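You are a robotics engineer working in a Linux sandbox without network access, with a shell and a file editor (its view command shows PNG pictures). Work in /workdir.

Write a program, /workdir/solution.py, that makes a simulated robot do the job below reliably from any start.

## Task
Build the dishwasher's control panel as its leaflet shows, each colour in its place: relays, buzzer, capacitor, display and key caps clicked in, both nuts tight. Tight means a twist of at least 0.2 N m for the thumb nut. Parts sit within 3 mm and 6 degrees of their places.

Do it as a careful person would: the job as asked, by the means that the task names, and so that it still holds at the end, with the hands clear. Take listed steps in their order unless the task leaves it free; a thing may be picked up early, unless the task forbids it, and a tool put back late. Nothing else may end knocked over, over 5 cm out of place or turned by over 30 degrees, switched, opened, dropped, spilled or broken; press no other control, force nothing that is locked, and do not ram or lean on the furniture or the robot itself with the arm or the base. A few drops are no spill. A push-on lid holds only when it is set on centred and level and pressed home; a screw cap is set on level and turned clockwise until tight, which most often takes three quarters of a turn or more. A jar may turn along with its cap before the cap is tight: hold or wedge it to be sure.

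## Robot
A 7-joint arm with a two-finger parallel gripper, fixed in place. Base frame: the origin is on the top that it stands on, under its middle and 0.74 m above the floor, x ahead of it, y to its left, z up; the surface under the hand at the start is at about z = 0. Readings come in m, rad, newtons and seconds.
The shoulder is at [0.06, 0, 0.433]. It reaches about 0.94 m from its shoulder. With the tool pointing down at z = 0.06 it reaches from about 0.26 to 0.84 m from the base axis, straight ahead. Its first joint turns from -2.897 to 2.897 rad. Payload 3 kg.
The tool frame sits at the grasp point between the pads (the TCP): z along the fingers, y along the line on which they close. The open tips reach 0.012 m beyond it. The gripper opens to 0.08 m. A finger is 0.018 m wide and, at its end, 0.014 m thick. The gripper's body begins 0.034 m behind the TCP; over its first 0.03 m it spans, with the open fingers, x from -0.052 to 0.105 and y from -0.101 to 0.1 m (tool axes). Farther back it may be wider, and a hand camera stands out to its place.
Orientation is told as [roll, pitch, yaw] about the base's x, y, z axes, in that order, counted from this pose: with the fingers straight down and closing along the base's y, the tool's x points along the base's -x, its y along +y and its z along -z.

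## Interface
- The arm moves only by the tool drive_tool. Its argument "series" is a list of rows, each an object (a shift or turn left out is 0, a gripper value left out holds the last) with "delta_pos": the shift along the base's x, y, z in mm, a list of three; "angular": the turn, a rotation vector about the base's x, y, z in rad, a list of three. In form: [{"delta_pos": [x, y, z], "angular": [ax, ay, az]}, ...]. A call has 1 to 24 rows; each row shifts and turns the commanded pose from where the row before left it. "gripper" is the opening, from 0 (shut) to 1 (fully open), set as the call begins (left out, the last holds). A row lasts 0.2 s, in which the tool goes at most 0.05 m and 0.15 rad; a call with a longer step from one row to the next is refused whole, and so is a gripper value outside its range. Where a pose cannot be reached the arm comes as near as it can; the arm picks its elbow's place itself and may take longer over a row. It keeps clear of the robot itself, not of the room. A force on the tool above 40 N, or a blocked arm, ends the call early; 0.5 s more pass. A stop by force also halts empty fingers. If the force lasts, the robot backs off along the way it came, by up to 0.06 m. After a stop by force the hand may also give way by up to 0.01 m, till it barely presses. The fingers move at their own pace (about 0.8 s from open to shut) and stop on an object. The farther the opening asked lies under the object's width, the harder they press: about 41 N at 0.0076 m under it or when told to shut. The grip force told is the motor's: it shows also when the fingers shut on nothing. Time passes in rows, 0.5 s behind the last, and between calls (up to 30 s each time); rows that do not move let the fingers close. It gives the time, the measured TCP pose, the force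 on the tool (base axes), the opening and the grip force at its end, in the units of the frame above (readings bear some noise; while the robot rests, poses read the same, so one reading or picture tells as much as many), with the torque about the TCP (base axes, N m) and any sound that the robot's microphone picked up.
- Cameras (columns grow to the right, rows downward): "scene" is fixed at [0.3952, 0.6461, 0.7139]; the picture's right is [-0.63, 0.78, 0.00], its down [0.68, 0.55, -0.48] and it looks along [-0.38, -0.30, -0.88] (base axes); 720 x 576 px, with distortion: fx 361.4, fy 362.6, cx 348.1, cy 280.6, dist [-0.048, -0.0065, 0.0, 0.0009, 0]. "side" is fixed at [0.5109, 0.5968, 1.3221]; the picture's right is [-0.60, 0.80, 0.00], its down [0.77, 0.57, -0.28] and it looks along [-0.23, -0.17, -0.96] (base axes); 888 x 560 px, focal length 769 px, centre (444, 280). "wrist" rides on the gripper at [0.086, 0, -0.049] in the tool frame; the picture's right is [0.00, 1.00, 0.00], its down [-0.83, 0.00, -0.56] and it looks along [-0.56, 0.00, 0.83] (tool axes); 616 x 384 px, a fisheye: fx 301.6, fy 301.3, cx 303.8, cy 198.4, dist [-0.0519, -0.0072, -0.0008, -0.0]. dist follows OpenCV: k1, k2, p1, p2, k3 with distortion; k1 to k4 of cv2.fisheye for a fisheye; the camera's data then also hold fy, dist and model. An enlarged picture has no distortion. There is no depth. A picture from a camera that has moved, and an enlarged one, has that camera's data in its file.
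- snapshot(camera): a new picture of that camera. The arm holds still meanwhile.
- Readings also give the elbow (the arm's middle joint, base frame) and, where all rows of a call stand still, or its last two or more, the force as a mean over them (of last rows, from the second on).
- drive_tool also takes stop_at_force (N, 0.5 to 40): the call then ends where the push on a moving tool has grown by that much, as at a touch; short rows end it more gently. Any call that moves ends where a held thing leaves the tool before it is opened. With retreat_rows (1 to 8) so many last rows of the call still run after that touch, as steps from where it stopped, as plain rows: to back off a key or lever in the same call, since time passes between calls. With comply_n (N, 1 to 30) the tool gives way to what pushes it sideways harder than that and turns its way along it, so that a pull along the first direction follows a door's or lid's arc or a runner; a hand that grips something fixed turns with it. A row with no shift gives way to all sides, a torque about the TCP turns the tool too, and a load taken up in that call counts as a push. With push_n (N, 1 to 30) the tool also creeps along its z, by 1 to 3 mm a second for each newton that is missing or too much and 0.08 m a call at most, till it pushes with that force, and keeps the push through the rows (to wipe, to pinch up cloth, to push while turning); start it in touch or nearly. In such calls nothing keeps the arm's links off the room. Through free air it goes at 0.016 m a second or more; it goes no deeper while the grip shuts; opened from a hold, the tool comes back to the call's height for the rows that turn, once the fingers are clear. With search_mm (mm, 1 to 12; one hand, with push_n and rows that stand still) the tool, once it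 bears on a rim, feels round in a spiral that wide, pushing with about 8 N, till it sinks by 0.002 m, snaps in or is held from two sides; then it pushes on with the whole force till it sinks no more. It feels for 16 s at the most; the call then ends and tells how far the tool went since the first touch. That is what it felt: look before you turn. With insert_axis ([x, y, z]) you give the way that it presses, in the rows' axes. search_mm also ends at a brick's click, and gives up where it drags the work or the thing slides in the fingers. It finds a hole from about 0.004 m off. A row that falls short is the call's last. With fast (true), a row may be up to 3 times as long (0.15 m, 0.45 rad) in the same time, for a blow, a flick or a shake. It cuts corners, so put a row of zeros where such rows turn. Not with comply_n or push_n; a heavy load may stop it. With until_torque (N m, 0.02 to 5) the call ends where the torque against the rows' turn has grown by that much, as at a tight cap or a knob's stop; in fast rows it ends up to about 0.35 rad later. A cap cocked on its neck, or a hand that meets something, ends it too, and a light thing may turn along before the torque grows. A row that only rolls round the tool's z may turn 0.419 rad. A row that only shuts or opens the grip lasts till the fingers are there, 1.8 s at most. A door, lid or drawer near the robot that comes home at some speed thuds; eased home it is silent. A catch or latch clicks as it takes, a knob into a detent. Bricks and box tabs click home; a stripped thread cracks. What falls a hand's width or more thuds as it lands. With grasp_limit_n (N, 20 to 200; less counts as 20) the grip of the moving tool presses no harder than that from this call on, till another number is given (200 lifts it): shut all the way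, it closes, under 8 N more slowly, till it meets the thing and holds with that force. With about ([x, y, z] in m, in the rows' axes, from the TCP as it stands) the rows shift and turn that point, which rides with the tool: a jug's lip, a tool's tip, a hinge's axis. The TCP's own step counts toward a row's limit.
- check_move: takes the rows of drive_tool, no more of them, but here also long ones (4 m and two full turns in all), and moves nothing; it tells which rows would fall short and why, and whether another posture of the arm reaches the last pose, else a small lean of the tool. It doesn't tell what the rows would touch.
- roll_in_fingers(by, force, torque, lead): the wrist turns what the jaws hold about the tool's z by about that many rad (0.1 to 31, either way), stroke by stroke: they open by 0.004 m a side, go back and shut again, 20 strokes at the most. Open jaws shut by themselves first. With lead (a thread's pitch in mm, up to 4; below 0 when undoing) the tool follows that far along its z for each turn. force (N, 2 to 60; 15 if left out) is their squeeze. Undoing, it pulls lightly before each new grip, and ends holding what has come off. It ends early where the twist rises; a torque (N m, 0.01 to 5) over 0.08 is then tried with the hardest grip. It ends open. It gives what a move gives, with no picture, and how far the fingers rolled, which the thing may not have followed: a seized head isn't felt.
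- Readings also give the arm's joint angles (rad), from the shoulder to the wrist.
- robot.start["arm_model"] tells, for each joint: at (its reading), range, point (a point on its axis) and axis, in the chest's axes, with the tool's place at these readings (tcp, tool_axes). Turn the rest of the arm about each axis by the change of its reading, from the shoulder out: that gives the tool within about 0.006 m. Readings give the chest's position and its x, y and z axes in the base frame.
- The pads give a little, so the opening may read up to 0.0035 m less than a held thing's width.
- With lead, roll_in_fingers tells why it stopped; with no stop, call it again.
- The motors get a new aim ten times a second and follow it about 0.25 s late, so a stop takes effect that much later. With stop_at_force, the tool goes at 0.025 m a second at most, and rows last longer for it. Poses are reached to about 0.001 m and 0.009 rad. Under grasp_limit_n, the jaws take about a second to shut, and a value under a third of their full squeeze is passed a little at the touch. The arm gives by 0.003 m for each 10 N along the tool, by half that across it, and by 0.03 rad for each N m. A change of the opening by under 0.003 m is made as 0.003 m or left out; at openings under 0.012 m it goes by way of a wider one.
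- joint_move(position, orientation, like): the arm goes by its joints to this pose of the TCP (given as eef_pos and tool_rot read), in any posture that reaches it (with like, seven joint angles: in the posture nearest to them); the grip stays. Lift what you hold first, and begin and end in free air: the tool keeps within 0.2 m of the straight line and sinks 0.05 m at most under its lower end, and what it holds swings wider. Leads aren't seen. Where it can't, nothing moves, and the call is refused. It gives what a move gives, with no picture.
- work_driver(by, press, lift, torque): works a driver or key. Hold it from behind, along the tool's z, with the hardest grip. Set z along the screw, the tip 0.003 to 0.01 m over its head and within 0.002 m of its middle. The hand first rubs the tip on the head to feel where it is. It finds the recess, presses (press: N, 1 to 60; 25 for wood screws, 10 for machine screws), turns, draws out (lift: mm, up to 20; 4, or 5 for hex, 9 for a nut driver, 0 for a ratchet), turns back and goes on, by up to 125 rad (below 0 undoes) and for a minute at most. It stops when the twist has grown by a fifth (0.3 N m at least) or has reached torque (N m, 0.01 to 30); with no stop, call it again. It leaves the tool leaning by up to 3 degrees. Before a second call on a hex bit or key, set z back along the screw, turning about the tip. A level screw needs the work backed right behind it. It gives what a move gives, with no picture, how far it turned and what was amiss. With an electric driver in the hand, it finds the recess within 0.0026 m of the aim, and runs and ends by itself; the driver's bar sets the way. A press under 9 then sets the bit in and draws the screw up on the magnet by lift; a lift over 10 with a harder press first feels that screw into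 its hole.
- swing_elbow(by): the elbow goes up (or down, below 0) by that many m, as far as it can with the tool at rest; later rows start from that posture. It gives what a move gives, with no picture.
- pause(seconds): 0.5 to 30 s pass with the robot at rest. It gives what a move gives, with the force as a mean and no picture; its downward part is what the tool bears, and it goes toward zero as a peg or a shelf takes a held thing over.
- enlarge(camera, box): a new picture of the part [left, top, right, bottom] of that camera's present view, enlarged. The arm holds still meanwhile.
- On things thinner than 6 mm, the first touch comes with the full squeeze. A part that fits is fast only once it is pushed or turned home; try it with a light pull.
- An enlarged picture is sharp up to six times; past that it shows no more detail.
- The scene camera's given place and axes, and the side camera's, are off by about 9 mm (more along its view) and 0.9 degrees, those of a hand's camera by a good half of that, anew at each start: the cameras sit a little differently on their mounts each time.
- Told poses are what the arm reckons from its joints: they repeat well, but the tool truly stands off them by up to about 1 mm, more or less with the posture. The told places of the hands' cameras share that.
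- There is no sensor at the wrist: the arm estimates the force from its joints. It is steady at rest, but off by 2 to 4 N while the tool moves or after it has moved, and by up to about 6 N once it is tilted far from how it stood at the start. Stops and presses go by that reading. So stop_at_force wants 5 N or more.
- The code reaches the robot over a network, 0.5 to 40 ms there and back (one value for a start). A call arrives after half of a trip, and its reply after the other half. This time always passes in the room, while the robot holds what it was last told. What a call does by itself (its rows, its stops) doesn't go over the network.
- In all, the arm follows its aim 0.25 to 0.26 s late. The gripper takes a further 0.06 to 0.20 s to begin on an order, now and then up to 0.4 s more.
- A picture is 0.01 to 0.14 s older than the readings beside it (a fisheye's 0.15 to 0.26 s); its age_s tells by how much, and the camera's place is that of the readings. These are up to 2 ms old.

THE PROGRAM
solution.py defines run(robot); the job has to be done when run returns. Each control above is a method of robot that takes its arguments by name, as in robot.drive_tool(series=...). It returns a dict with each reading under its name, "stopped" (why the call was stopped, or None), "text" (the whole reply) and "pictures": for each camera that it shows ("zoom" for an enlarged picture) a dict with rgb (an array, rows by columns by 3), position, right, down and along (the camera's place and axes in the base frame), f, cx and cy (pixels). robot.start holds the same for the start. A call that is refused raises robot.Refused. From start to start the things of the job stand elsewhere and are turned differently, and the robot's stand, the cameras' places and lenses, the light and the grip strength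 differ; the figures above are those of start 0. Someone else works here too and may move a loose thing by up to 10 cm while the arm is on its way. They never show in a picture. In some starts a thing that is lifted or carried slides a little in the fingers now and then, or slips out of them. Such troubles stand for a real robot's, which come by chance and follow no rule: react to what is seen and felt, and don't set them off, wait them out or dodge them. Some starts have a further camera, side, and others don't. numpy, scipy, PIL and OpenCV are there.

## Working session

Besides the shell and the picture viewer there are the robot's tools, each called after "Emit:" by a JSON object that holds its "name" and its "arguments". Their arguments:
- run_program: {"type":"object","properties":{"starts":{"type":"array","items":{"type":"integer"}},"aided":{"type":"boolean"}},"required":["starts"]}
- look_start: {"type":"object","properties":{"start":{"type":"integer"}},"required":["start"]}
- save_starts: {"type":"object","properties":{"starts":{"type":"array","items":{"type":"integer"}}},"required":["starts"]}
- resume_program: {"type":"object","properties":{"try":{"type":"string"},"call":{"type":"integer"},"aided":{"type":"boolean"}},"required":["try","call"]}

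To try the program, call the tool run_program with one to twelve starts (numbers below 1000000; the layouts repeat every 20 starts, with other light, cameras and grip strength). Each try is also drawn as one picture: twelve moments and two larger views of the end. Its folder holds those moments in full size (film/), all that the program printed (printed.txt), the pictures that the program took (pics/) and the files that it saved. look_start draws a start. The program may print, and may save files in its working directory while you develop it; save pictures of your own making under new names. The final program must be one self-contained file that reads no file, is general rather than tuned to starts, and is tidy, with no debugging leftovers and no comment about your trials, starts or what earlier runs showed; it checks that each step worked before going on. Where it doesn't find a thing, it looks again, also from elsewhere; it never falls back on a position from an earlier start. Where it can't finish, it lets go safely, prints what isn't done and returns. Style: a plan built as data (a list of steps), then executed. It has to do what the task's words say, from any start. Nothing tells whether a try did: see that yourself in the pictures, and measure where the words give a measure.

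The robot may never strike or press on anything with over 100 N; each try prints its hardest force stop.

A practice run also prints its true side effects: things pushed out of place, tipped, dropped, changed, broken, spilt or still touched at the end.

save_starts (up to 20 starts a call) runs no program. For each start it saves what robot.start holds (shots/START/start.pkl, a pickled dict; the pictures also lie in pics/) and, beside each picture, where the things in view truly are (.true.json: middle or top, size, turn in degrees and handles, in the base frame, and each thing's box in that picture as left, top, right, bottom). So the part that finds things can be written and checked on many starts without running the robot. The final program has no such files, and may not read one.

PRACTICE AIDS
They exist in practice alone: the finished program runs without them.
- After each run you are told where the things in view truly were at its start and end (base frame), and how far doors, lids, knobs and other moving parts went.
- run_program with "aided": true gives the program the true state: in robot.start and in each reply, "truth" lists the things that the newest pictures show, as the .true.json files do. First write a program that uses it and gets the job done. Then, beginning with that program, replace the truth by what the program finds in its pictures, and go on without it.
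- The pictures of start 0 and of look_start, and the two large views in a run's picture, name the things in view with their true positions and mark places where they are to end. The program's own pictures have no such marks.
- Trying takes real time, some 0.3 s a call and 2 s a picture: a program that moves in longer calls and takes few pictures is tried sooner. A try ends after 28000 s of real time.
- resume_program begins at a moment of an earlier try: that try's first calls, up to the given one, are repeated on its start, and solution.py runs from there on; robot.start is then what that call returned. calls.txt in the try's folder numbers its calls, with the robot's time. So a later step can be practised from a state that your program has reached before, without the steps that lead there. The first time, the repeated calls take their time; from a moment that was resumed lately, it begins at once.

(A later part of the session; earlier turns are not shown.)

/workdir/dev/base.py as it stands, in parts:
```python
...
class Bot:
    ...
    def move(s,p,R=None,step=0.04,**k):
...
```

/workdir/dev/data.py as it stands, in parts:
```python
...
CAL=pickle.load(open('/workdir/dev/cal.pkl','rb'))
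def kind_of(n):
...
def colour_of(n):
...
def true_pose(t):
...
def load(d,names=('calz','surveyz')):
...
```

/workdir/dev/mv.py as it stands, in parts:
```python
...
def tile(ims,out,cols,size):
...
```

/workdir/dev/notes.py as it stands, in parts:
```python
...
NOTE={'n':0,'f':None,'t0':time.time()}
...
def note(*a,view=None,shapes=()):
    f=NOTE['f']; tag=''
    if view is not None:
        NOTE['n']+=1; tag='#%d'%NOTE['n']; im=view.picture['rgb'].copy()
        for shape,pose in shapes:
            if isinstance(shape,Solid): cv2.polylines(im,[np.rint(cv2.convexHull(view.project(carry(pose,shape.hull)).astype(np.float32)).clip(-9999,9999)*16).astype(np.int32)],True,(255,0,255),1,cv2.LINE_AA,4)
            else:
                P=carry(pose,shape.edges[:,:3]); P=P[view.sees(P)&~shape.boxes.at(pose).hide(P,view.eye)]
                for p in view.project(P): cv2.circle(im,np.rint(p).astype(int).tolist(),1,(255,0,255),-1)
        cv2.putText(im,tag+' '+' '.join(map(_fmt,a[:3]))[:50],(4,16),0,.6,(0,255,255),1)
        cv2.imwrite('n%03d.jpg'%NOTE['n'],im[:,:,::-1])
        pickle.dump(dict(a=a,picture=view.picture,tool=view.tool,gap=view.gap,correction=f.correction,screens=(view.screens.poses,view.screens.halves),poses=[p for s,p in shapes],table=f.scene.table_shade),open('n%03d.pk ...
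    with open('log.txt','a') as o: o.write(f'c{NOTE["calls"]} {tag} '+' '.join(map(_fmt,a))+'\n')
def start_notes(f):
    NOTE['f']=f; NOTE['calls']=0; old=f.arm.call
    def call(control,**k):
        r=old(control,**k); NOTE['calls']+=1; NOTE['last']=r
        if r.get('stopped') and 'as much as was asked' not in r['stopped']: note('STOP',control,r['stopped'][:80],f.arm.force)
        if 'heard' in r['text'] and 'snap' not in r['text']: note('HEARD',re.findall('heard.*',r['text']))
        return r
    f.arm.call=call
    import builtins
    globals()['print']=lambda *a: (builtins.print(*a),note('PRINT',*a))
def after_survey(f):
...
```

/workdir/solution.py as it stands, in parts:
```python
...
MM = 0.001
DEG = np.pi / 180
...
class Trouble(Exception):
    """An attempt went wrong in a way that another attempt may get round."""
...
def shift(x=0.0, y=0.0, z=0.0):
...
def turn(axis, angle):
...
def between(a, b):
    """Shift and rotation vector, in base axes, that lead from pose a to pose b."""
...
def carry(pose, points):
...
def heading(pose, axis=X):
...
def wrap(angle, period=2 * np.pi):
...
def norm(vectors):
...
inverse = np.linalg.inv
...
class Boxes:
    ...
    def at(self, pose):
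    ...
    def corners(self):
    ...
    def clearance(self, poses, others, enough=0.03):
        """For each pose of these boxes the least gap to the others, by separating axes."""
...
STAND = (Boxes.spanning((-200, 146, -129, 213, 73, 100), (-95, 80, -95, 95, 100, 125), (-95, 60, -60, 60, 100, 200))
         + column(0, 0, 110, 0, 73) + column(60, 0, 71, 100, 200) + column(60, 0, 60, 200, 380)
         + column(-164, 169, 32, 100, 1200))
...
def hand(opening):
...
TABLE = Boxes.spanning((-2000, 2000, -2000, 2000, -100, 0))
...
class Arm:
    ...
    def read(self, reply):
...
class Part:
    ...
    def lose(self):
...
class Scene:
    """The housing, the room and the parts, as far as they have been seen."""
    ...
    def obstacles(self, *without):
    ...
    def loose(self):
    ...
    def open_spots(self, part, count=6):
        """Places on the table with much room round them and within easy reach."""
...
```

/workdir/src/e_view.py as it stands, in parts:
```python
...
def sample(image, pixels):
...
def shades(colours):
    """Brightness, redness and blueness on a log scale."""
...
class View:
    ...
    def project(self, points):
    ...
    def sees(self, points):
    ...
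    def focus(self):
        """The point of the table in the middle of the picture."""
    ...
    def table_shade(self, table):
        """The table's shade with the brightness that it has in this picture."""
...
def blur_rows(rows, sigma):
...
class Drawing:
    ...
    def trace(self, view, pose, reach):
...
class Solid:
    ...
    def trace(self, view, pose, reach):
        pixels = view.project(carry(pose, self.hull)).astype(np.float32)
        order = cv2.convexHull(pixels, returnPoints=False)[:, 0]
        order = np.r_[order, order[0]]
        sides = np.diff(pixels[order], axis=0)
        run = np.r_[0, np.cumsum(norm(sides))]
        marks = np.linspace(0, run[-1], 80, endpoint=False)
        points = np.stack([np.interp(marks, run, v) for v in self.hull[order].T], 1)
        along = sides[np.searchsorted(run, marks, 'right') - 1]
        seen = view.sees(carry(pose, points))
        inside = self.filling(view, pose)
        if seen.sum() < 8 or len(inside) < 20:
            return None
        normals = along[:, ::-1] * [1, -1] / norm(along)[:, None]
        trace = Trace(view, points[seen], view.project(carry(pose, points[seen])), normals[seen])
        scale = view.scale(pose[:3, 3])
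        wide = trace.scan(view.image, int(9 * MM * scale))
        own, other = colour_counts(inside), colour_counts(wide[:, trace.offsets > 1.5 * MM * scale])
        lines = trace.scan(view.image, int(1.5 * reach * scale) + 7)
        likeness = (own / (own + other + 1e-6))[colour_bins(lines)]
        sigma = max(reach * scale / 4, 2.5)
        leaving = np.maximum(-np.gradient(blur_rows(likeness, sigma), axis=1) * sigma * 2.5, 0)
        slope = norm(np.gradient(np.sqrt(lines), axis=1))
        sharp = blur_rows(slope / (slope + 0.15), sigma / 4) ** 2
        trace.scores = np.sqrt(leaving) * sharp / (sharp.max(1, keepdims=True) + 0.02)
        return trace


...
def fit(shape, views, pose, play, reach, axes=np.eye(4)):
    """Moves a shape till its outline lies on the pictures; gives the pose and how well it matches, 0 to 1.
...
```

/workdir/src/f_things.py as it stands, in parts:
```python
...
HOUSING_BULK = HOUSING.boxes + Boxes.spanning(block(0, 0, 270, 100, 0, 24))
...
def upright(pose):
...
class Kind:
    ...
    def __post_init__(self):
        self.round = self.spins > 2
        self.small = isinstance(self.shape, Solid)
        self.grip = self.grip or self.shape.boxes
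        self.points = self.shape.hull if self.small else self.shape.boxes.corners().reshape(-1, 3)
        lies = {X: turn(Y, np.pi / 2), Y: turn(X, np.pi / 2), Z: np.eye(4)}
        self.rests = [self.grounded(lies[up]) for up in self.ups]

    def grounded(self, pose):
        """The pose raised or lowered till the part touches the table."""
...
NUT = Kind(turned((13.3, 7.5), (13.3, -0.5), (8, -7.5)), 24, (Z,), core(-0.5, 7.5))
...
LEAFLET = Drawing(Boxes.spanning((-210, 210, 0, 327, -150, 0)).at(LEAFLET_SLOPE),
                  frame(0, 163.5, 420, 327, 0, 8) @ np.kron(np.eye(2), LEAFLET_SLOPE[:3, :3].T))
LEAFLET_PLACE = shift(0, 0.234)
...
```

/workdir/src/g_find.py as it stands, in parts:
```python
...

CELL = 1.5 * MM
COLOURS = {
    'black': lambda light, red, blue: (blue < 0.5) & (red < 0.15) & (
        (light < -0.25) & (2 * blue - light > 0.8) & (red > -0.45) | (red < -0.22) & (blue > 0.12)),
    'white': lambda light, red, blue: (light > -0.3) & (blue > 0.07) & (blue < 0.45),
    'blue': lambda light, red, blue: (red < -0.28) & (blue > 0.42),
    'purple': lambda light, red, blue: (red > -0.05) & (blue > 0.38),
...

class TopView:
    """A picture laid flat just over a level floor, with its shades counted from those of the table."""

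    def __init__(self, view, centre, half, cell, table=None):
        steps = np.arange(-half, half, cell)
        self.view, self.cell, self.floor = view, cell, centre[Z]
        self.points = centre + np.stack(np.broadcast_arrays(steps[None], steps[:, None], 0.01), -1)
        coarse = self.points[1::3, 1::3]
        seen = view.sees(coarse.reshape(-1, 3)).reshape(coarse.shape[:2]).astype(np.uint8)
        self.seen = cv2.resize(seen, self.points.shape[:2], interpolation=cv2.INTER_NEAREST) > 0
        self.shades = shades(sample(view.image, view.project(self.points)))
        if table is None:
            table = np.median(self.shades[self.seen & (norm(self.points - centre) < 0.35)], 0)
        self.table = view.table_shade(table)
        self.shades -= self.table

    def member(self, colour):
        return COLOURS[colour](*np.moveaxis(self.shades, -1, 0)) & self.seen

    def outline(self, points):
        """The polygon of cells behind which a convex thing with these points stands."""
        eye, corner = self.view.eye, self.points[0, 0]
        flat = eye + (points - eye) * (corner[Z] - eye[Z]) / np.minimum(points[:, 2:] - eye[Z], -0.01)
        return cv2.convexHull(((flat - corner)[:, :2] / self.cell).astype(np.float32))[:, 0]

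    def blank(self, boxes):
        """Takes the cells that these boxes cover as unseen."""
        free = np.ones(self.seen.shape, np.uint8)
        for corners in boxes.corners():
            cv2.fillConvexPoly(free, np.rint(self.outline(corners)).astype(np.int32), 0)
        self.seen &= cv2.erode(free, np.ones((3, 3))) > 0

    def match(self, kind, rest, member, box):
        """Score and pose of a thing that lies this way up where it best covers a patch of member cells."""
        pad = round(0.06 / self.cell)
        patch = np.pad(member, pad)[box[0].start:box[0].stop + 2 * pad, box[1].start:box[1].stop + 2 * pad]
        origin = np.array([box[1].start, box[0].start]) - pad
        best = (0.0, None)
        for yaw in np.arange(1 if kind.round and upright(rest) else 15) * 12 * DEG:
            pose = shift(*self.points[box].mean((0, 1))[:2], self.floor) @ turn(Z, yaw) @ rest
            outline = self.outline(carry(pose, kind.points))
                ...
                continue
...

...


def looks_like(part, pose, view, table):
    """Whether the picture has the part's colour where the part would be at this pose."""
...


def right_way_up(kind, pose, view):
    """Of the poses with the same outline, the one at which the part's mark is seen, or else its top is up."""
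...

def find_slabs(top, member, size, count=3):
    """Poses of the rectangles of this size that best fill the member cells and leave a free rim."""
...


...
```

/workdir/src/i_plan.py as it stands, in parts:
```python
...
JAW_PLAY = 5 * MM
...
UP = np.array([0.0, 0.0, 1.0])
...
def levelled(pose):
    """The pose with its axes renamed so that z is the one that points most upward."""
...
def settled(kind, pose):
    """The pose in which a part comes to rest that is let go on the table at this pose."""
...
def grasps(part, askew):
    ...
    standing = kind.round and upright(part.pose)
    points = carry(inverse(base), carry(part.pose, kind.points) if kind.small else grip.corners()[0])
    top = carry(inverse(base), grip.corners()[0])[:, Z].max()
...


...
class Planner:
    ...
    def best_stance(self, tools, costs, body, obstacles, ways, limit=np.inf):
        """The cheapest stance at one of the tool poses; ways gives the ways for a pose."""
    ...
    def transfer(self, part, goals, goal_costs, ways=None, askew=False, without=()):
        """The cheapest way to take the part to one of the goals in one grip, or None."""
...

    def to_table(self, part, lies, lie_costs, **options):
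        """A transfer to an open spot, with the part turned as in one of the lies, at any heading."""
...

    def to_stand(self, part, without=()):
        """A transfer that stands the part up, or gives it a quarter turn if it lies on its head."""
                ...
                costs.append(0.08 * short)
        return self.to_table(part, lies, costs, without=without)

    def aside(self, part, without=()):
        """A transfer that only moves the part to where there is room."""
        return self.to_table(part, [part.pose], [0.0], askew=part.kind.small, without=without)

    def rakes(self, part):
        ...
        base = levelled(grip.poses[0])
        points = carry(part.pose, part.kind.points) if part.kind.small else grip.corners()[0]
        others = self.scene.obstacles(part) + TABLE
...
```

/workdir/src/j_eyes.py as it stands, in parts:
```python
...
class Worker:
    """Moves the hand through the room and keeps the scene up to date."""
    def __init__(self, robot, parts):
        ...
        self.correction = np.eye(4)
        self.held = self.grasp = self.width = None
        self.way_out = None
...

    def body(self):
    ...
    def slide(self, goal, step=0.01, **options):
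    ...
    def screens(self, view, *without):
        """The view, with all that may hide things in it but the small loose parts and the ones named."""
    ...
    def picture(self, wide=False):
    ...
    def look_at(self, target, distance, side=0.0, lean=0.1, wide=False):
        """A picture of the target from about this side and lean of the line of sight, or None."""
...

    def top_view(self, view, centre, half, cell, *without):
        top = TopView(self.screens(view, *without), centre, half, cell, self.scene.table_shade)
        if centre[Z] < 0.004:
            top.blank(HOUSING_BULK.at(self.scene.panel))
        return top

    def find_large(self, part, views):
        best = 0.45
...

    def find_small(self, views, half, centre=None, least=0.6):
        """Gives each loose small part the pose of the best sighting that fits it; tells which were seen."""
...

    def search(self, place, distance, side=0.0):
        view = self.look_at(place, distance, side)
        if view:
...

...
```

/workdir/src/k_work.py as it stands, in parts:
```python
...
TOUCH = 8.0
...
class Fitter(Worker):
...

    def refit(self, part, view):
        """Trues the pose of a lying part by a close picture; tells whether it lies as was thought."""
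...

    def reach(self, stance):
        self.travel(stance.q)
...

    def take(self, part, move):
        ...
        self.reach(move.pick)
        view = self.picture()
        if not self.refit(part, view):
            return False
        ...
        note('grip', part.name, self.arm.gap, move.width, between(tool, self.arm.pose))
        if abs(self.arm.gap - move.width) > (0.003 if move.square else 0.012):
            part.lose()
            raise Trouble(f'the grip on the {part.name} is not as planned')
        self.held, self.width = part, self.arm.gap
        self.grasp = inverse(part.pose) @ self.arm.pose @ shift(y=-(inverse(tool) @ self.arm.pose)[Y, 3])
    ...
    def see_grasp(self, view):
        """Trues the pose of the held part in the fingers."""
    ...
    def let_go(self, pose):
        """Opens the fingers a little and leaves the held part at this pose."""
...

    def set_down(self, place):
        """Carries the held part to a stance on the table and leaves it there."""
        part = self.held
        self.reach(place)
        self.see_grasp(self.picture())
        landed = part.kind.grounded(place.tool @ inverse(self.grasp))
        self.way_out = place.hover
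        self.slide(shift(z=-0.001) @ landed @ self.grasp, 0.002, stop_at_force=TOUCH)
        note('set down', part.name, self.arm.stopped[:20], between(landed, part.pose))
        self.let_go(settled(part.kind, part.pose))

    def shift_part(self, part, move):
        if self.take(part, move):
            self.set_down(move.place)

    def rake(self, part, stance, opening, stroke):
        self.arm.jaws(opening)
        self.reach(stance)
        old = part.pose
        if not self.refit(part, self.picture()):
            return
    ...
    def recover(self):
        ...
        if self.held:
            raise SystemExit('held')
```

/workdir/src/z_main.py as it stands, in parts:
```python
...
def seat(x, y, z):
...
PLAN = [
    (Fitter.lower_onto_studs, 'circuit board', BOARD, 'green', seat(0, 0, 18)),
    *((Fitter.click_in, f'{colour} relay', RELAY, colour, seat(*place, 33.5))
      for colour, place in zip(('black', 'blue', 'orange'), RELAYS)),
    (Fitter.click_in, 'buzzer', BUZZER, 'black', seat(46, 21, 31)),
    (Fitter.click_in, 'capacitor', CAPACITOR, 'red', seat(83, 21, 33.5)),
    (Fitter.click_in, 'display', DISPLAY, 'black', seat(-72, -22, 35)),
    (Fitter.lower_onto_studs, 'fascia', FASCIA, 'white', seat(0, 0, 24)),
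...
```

```bash
cd /workdir && cat > dev/ed.py <<'E'
def sub(f,a,b,n=1):
    f='/workdir/'+f; s=open(f).read(); assert a in s,(f,a); open(f,'w').write(s.replace(a,b))
def cut(f,a,b,new):
    f='/workdir/'+f; s=open(f).read(); i=s.index(a); j=s.index(b,i+1) if b else len(s); open(f,'w').write(s[:i]+new+s[j:])
E
PYTHONPATH=dev python3 - <<'E'
from ed import *
sub('src/e_view.py','''        slope = norm(np.gradient(np.sqrt(lines), axis=1))
        sharp = blur_rows(slope / (slope + 0.15), sigma / 4) ** 2''','''        slope = norm(np.gradient(lines ** 2, axis=1))
        sharp = blur_rows(slope / (slope + 300), sigma / 4) ** 2''')
cut('src/g_find.py','class TopView:','def looks_like(','''class TopView:
    """A picture laid flat just over a level floor, with its shades counted from those of the table."""

    def __init__(self, view, centre, half, cell, table=None):
        steps = np.arange(-half, half, cell)
        self.view, self.cell, self.floor = view, cell, centre[Z]
        self.points = centre + np.stack(np.broadcast_arrays(steps[None], steps[:, None], 0.01), -1)
        drop = view.eye[Z] - self.floor
        ground = view.eye + (self.points[::2, ::2] - view.eye) * (drop - 0.002) / max(drop - 0.01, 0.005)
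        seen = view.sees(ground.reshape(-1, 3)).reshape(ground.shape[:2])
        self.seen = np.kron(seen, np.ones((2, 2), bool))[:len(steps), :len(steps)]
        self.shades = shades(sample(view.image, view.project(self.points)))
        if table is None:
            table = np.median(self.shades[self.seen & (norm(self.points - centre) < 0.35)], 0)
        self.table = view.table_shade(table)
        self.shades -= self.table

    def member(self, colour):
        return COLOURS[colour](*np.moveaxis(self.shades, -1, 0)) & self.seen

    def patches(self, colour):
        """The cells of this colour, with marks, bores and glints filled in."""
        member = binary_closing(self.member(colour))
        patches = label(member)[0]
        filled = np.uint8(binary_fill_holes(member))
        for k, box in enumerate(find_objects(patches)):
            cells = np.argwhere(patches[box] == k + 1) + [box[0].start, box[1].start]
            if 40 < len(cells) * (self.cell / MM) ** 2 < 450:
                cv2.fillConvexPoly(filled, cv2.convexHull(np.int32(cells[:, ::-1])), 1)
        return binary_opening(filled)

    def template(self, kind, pose):
        """The cells behind which the thing stands, a rim round them, and the place of their corner."""
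        eye, points = self.view.eye, carry(pose, kind.points)
        flat = eye + (points - eye) * (self.points[0, 0, Z] - eye[Z]) / np.minimum(points[:, 2:] - eye[Z], -0.01)
        outline = cv2.convexHull(np.float32((flat - self.points[0, 0])[:, :2] / self.cell))[:, 0]
        corner = np.floor(outline.min(0)).astype(int) - 4
        size = np.minimum(np.ceil(outline.max(0)).astype(int) + 5 - corner, PATCH_PAD)
        fine = cv2.fillConvexPoly(np.zeros(size[::-1] * 4, np.float32), np.int32((outline - corner) * 4 + 2), 1)
        inside = cv2.resize(fine, size.tolist(), interpolation=cv2.INTER_AREA)
        return inside, cv2.dilate(inside, np.ones((7, 7))) - inside, corner

    @staticmethod
    def window(cells, corner, size):
        return cv2.warpAffine(np.float32(cells), np.c_[np.eye(2), -corner], (int(size[0]), int(size[1])))

    def overlap(self, kind, pose, member):
        """How well the thing at this pose and the member cells cover each other, 0 to 1."""
        inside, rim, corner = self.template(kind, pose)
        here, seen = (self.window(cells, corner, inside.shape[::-1]) for cells in (member, self.seen))
        return (inside * here).sum() / ((inside * (0.75 * seen + 0.25)).sum() + (rim * here).sum() + 1e-6)

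    def lay_on(self, kind, rest, member, box):
        """Score and pose of a thing that lies this way up where it best covers a patch of member cells."""
        origin, end = np.array([[box[1].start, box[0].start], [box[1].stop, box[0].stop]])
        patch = self.window(member, origin - PATCH_PAD // 2, end - origin + PATCH_PAD)
        best = (0.0, None)
        for yaw in np.arange(1 if kind.round and upright(rest) else 15) * 12 * DEG:
            pose = shift(*self.points[box].mean((0, 1))[:2], self.floor) @ turn(Z, yaw) @ rest
            inside, rim, corner = self.template(kind, pose)
            scores = cv2.matchTemplate(patch, inside / (inside.sum() + 1e-6) - rim / (rim.sum() + 1e-6), cv2.TM_CCORR)
            _, score, _, place = cv2.minMaxLoc(scores)
            score *= 0.75 + 0.25 * min(1.1 * inside.sum() / member[box].sum(), 1)
            if score > best[0]:
                best = (score, shift(*(place + origin - PATCH_PAD // 2 - corner) * self.cell) @ pose)
        return best

    def sightings(self, colour, kinds, known):
        """Score, kind and pose of what each patch of this colour may be; known holds kinds and poses to try too."""
        member = self.patches(colour)
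        rest = member.copy()
        guesses = [(0.05, kind, pose) for kind, pose in known if self.overlap(kind, pose, member) > 0.25]
        for box in find_objects(label(member)[0]):
            for _ in range(3):
                if not 70 < rest[box].sum() * (self.cell / MM) ** 2 < 6000:
                    break
                tries = [(*self.lay_on(kind, lie, rest, box), kind, k > 0) for kind in kinds for k, lie in enumerate(kind.rests)]
                best, pose, kind, _ = max(tries, key=lambda t: t[0])
                if best < 0.4:
                    break
                guesses += [(-0.04 * unusual, *guess[::-1]) for score, *guess, unusual in tries if score > best - 0.12]
                inside, rim, corner = self.template(kind, pose)
                rest &= self.window(inside + rim, -corner, rest.shape) < 0.5
        found = []
        for odds, kind, pose in guesses:
            spin = 0 if kind.round and upright(pose) else 0.12
            pose, match = fit(kind.shape, [self.view], pose, [0.0025, 0.0025, 0.0005, 0, 0, spin], 0.004)
            found.append(((self.overlap(kind, pose, member) + match) / 2 + odds, kind, pose))
        return found


''')
sub('src/g_find.py','CELL = 1.5 * MM\n','CELL = 1.5 * MM\nPATCH_PAD = 70\n')
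cut('src/j_eyes.py','    def top_view(','    def find_large(','''    def top_view(self, view, centre, half, cell, *without):
        self.screens(view, *without)
        if centre[Z] < 0.004:
            view.screens += HOUSING_BULK.at(self.scene.panel)
        return TopView(view, centre, half, cell, self.scene.table_shade)

''')
cut('src/j_eyes.py','    def find_small(','    def search(','''    def find_small(self, views, half, centre=None):
        """Gives each loose small part the pose of the best sighting that fits it; tells which were seen."""
        parts = [part for part in self.scene.loose() if part.kind.small and part is not self.held]
        found = []
        for view in views:
            top = self.top_view(view, view.focus() if centre is None else centre, half, CELL)
            for colour in sorted({part.colour for part in parts}):
                alike = [part for part in parts if part.colour == colour]
                known = [(part.kind, part.pose) for part in alike if part.pose is not None]
                found += [(*sighting, colour, view) for sighting in top.sightings(colour, {part.kind for part in alike}, known)]
        taken, seen = [], []
        for score, kind, pose, colour, view in sorted(found, key=lambda f: -f[0]):
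            if any(norm(pose[:2, 3] - place) < 0.02 for place in taken):
                continue
            taken.append(pose[:2, 3])
            away = lambda part: 0.06 if part.pose is None else norm(part.pose[:2, 3] - pose[:2, 3])
            alike = [part for part in parts if (part.kind, part.colour) == (kind, colour) and part not in seen]
            part = min(alike, key=away, default=None)
            if part and score > (0.58 if away(part) < 0.015 else 0.64 if part.pose is None else 0.76):
                if away(part) > 0.004 or abs(part.pose[Z, :3] @ pose[Z, :3]) < 0.9: note('sight', part.name, score, pose[:3, 3] * 1000, pose[Z, :3], view=view if len(views) == 1 else None, shapes=[(kind.shape, pose)])
                part.pose = right_way_up(kind, pose, view, pose if part.pose is None else part.pose)
                part.score = score
                seen.append(part)
        return seen

''')
sub('src/j_eyes.py','view = self.look_at(place, distance, side)','view = self.look_at(place, distance, side, 0.3)')
cut('src/g_find.py','def looks_like(','def find_slabs(','''def right_way_up(kind, pose, view, before):
    """Of the poses with the same outline, the one that shows the part's mark, has its top up or is as before."""
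    best = (-np.inf, pose)
    for flip in (np.eye(4), turn(Z, np.pi), turn(X, np.pi), turn(Y, np.pi))[:1 if kind is NUT else 4]:
        option = pose @ flip
        merit = 0.02 * option[Z, Z] + 0.01 * np.trace(option[:3, :3].T @ before[:3, :3])
        if kind.mark:
            bright, dark = (carry(option, points) for points in kind.mark)
            sight = view.eye - bright.mean(0)
            if option[:3, Z] @ sight > 0.25 * norm(sight) and view.sees(bright).all():
                light = [shades(sample(view.image, view.project(points)[None]))[..., 0].mean() for points in (bright, dark)]
                merit += light[0] - light[1] - 0.1
        if merit > best[0]:
            best = (merit, option)
    return best[1]


''')
cut('src/k_work.py','    def refit(','    def reach(','''    def refit(self, part):
        """Trues the poses of a lying part and its neighbours by a close picture; tells whether it lies as was thought."""
        old, view = part.pose, self.picture()
        floor = old[:3, 3] - UP * (old[Z, 3] - part.kind.grounded(old)[Z, 3]) * 0
        seen = self.find_small([view], 0.11, np.r_[old[:2, 3], 0])
        if not part.kind.small:
            pose, match = fit(part.kind.shape, [self.screens(view, part)], old, [0.004, 0.004, 0.0003, 0, 0, 0.02], 0.008)
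            part.score = match
            if match > 0.45:
                part.pose, seen = pose, [part]
        note('refit', part.name, part.score if part in seen else 0, between(old, part.pose), view=view, shapes=[(part.kind.shape, part.pose)])
        if part not in seen:
            part.lose()
            return False
        way, spin = between(old, part.pose)
        return norm(way) < 0.008 and norm(spin) < 0.2

''')
sub('src/k_work.py',"        floor = old[:3, 3] - UP * (old[Z, 3] - part.kind.grounded(old)[Z, 3]) * 0\n","")
sub('src/k_work.py','''        view = self.picture()
        if not self.refit(part, view):''','''        if not self.refit(part):''')
sub('src/k_work.py','self.refit(part, self.picture())','self.refit(part)')
sub('src/k_work.py','''        if abs(self.arm.gap - move.width) > (0.003 if move.square else 0.012):
''','''        if self.arm.gap < move.width - 0.0025 and not move.square:
            twist = wrap(heading(tool, Y) - heading(levelled(part.pose)), np.pi / 2)
            part.pose = shift(*part.pose[:3, 3]) @ turn(Z, twist) @ shift(*-part.pose[:3, 3]) @ part.pose
        if abs(self.arm.gap + 0.001 - np.ptp(carry(inverse(tool) @ part.pose, part.kind.held_points)[:, Y])) > 0.0028:
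''')
sub('src/f_things.py',"        lies = {","        self.held_points = self.points if self.small else self.grip.corners()[0]\n        lies = {")
sub('src/i_plan.py',"carry(inverse(base), carry(part.pose, kind.points) if kind.small else grip.corners()[0])","carry(inverse(base) @ part.pose, kind.held_points)")
sub('src/i_plan.py',"carry(part.pose, part.kind.points) if part.kind.small else grip.corners()[0]","carry(part.pose, part.kind.held_points)")
cut('src/i_plan.py','    def to_table(','    def to_stand(','''    def table_goals(self, part, lies, lie_costs):
        """Poses and costs for the part on the open spots, turned as in one of the lies, at any heading."""
        goals, costs = [], []
        for rank, spot in enumerate(self.scene.open_spots(part)):
            for lie, cost in zip(lies, lie_costs):
                poses = turn(Z, np.arange(12) * np.pi / 6) @ shift(*-lie[:3, 3]) @ lie
                goals += list(part.kind.grounded(shift(*spot) @ poses))
                costs += [0.15 * rank + cost] * len(poses)
        return np.reshape(goals, (-1, 4, 4)), np.array(costs)

    def unloading(self, part, grasp, width, lie):
        """A stance at which the held part can be put down, turned as in the lie."""
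        self.postures = {}
        goals, costs = self.table_goals(part, [lie], [0.0])
        return self.best_stance(goals @ grasp, costs, hand(width + JAW_PLAY), self.scene.obstacles(part) + TABLE, self.ways_in)

''')
sub('src/i_plan.py','self.to_table(part, lies, costs, without=without)','self.transfer(part, *self.table_goals(part, lies, costs), without=without)')
sub('src/i_plan.py','self.to_table(part, [part.pose], [0.0], askew=part.kind.small, without=without)','self.transfer(part, *self.table_goals(part, [part.pose], [0.0]), askew=part.kind.small, without=without)')
cut('src/k_work.py','    def set_down(','    def shift_part(','''    def set_down(self, place):
        """Carries the held part to a stance on the table and leaves it there."""
        part = self.held
        self.reach(place)
        view = self.picture()
        self.see_grasp(view)
        self.find_small([view], 0.11, place.tool[:3, 3] * [1, 1, 0])
        landed = part.kind.grounded(place.tool @ inverse(self.grasp))
        if self.body().clearance(place.tool[None], self.scene.obstacles(part))[0] < 0:
            raise Trouble(f'the spot for the {part.name} is taken')
        self.way_out = place.hover
        self.slide(shift(z=-0.001) @ landed @ self.grasp, 0.002, stop_at_force=TOUCH)
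        note('set down', part.name, self.arm.stopped[:20], between(landed, part.pose), round(np.arccos(abs(part.pose[Z, :3]).max()) / DEG))
        if part.pose[Z, 3] > landed[Z, 3] + 0.006:
            self.planner.barred.append(place.tool)
            raise Trouble(f'the {part.name} met something on its way down')
        self.let_go(settled(part.kind, part.pose))

''')
sub('src/k_work.py','''            raise SystemExit('held')
''','''            place = self.planner.unloading(self.held, self.grasp, self.width, self.lie)
            if place is None:
                raise Trouble(f'there is no spot for the {self.held.name}')
            self.set_down(place)
''')
sub('src/k_work.py',"self.held, self.width = part, self.arm.gap","self.held, self.width, self.lie = part, self.arm.gap, part.pose")
sub('src/j_eyes.py',"self.held = self.grasp = self.width = None","self.held = self.grasp = self.width = self.lie = None")
sub('src/z_main.py','seat(*place, 33.5)','seat(*place, 31)'); sub('src/z_main.py','seat(46, 21, 31)','seat(46, 21, 28.5)'); sub('src/z_main.py','seat(83, 21, 33.5)','seat(83, 21, 31)'); sub('src/z_main.py','-22, 35)','-22, 32.5)')
sub('dev/notes.py',"(builtins.print(*a),note('PRINT',*a))","(builtins.print(*a),note('PRINT',*a,'%.0fs'%(time.time()-NOTE['t0'])))")
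sub('dev/notes.py','''        cv2.imwrite('n%03d.jpg'%NOTE['n'],im[:,:,::-1])
''','''        cv2.imwrite('n%03d.jpg'%NOTE['n'],im[:,:,::-1])
''')
E
cat > dev/t6.py <<'E'
exec(open('/workdir/solution.py').read()+open('/workdir/dev/data.py').read())
import types
def note(*a,**k): pass
for d in CAL:
    P,V,T=load(d,('surveyz',)); t0=time.time()
    w=Worker.__new__(Worker); w.held=None; w.scene=sc=Scene([Part(*s[1:]) for s in PLAN]); sc.panel=P
    for v in V: v.screens=hand(.08)[:9].at(v.tool)+STAND
    sc.leaflet,m=fit(LEAFLET,V,P@LEAFLET_PLACE,[.02,.02,0,0,0,.01],.04,P)
    sc.table_shade=np.median([TopView(v,v.focus(),.2,.004).table for v in V],0)
    for p in sc.parts:
        if not p.kind.small: w.find_large(p,load(d,('surveyz','calz','scan'))[1])
    w.find_small(V,.33); o=[]
    for p in sc.parts:
        m=[t for t in T if kind_of(t['name']) is p.kind and colour_of(t['name'])==p.colour]
        if p.pose is None: o.append('MISS '+p.name); continue
        if not m: continue
        tp=min((true_pose(t) for t in m),key=lambda tp:norm(tp[:2,3]-p.pose[:2,3])); e=norm(tp[:2,3]-p.pose[:2,3])
        if e>.005 or abs(tp[2,:3])@abs(p.pose[2,:3])<.9 or (p.kind.spins==1 and abs(wrap(heading(tp)-heading(p.pose)))>.1): o.append('WRONG %s %.0f'%(p.name,e*1000))
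    print(d[-8:],'%.1fs'%(time.time()-t0),np.sort([p.score for p in sc.parts if hasattr(p,'score')])[[0,1,2,6,-1]],o)
E
python3 dev/build.py && python3 dev/t6.py
```

```text
1749 lines
3_start1 44.0s [0.69 0.83 0.84 0.9  0.93] ['MISS circuit board', 'MISS blue relay', 'WRONG white key cap 3']
_start17 37.2s [0.69 0.78 0.8  0.91 0.94] ['MISS circuit board', 'MISS blue relay', 'WRONG white key cap 770']
_start10 45.0s [0.78 0.79 0.81 0.88 0.93] ['MISS circuit board', 'MISS blue relay', 'MISS fascia', 'WRONG white key cap 2']
_start14 37.3s [0.67 0.79 0.85 0.89 0.91] ['MISS circuit board', 'MISS blue relay', 'MISS purple key cap']
_start15 41.2s [0.72 0.82 0.83 0.86 0.92] ['MISS circuit board', 'MISS blue relay', 'MISS fascia', 'WRONG white key cap 3']
_start19 22.7s [0.72 0.81 0.82 0.87 0.92] ['MISS circuit board', 'WRONG black relay 223', 'MISS blue relay']
4_start5 35.3s [0.74 0.76 0.76 0.84 0.9 ] ['MISS circuit board']
4_start7 36.3s [0.68 0.76 0.8  0.88 0.93] ['MISS circuit board', 'WRONG black relay 120', 'MISS blue relay', 'MISS fascia', 'WRONG white key cap 713']
```

```bash
cd /workdir && cat > dev/t7.py <<'E'
exec(open('/workdir/solution.py').read()+open('/workdir/dev/data.py').read())
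def note(*a,**k): pass
ims=[]
for d in list(CAL)[:3]:
    P,V,T=load(d,('surveyz','scan'))
    w=Worker.__new__(Worker); w.held=None; w.scene=sc=Scene([Part(*s[1:]) for s in PLAN]); sc.panel=P
    for v in V: v.screens=hand(.08)[:9].at(v.tool)+STAND
    sc.leaflet,m=fit(LEAFLET,V[1:],P@LEAFLET_PLACE,[.02,.02,0,0,0,.01],.04,P)
    sc.table_shade=np.median([TopView(v,v.focus(),.2,.004).table for v in V[1:]],0); print(sc.table_shade)
    for v in V:
        t0=time.time(); top=w.top_view(v,v.focus(),.5,.004); t1=time.time()
        s=[find_slabs(top,top.member(c),z,1) for c,z in (('green',(.256,.088)),('white',(.27,.1)))]
        print('%.2f %.2f'%(t1-t0,time.time()-t1),top.table,[round(x[0][0],2) if x else 0 for x in s])
        im=(sample(v.image,v.project(top.points))*(.4+.6*top.seen[...,None])).astype(np.uint8)
        for c,rgb in (('green',(0,255,0)),('white',(255,255,255)),('blue',(0,0,255))): im[top.member(c)]=rgb
        ims.append(im)
tile(ims,'/workdir/pics/m1.png',4,350)
E
python3 dev/t7.py
```

```text
[ 4.71  0.04 -0.13]
0.38 0.12 [ 4.67  0.04 -0.13] [np.float64(0.71), np.float64(0.39)]
0.30 0.12 [ 4.73  0.04 -0.13] [np.float64(0.65), 0]
0.31 0.13 [ 4.69  0.04 -0.13] [np.float64(0.59), np.float64(0.41)]
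0.31 0.14 [ 4.79  0.04 -0.13] [0, np.float64(0.49)]
[ 4.57  0.07 -0.2 ]
0.33 0.13 [ 4.5   0.07 -0.2 ] [np.float64(0.54), np.float64(0.56)]
0.34 0.12 [ 4.57  0.07 -0.2 ] [np.float64(0.66), 0]
0.30 0.13 [ 4.53  0.07 -0.2 ] [np.float64(0.58), np.float64(0.41)]
0.30 0.12 [ 4.66  0.07 -0.2 ] [0, np.float64(0.49)]
[ 4.91  0.11 -0.22]
0.34 0.15 [ 4.92  0.11 -0.22] [np.float64(0.64), np.float64(0.39)]
0.30 0.12 [ 4.75  0.11 -0.22] [np.float64(0.64), 0]
0.32 0.12 [ 4.95  0.11 -0.22] [np.float64(0.58), np.float64(0.48)]
0.29 0.12 [ 4.91  0.11 -0.22] [0, np.float64(0.49)]
```

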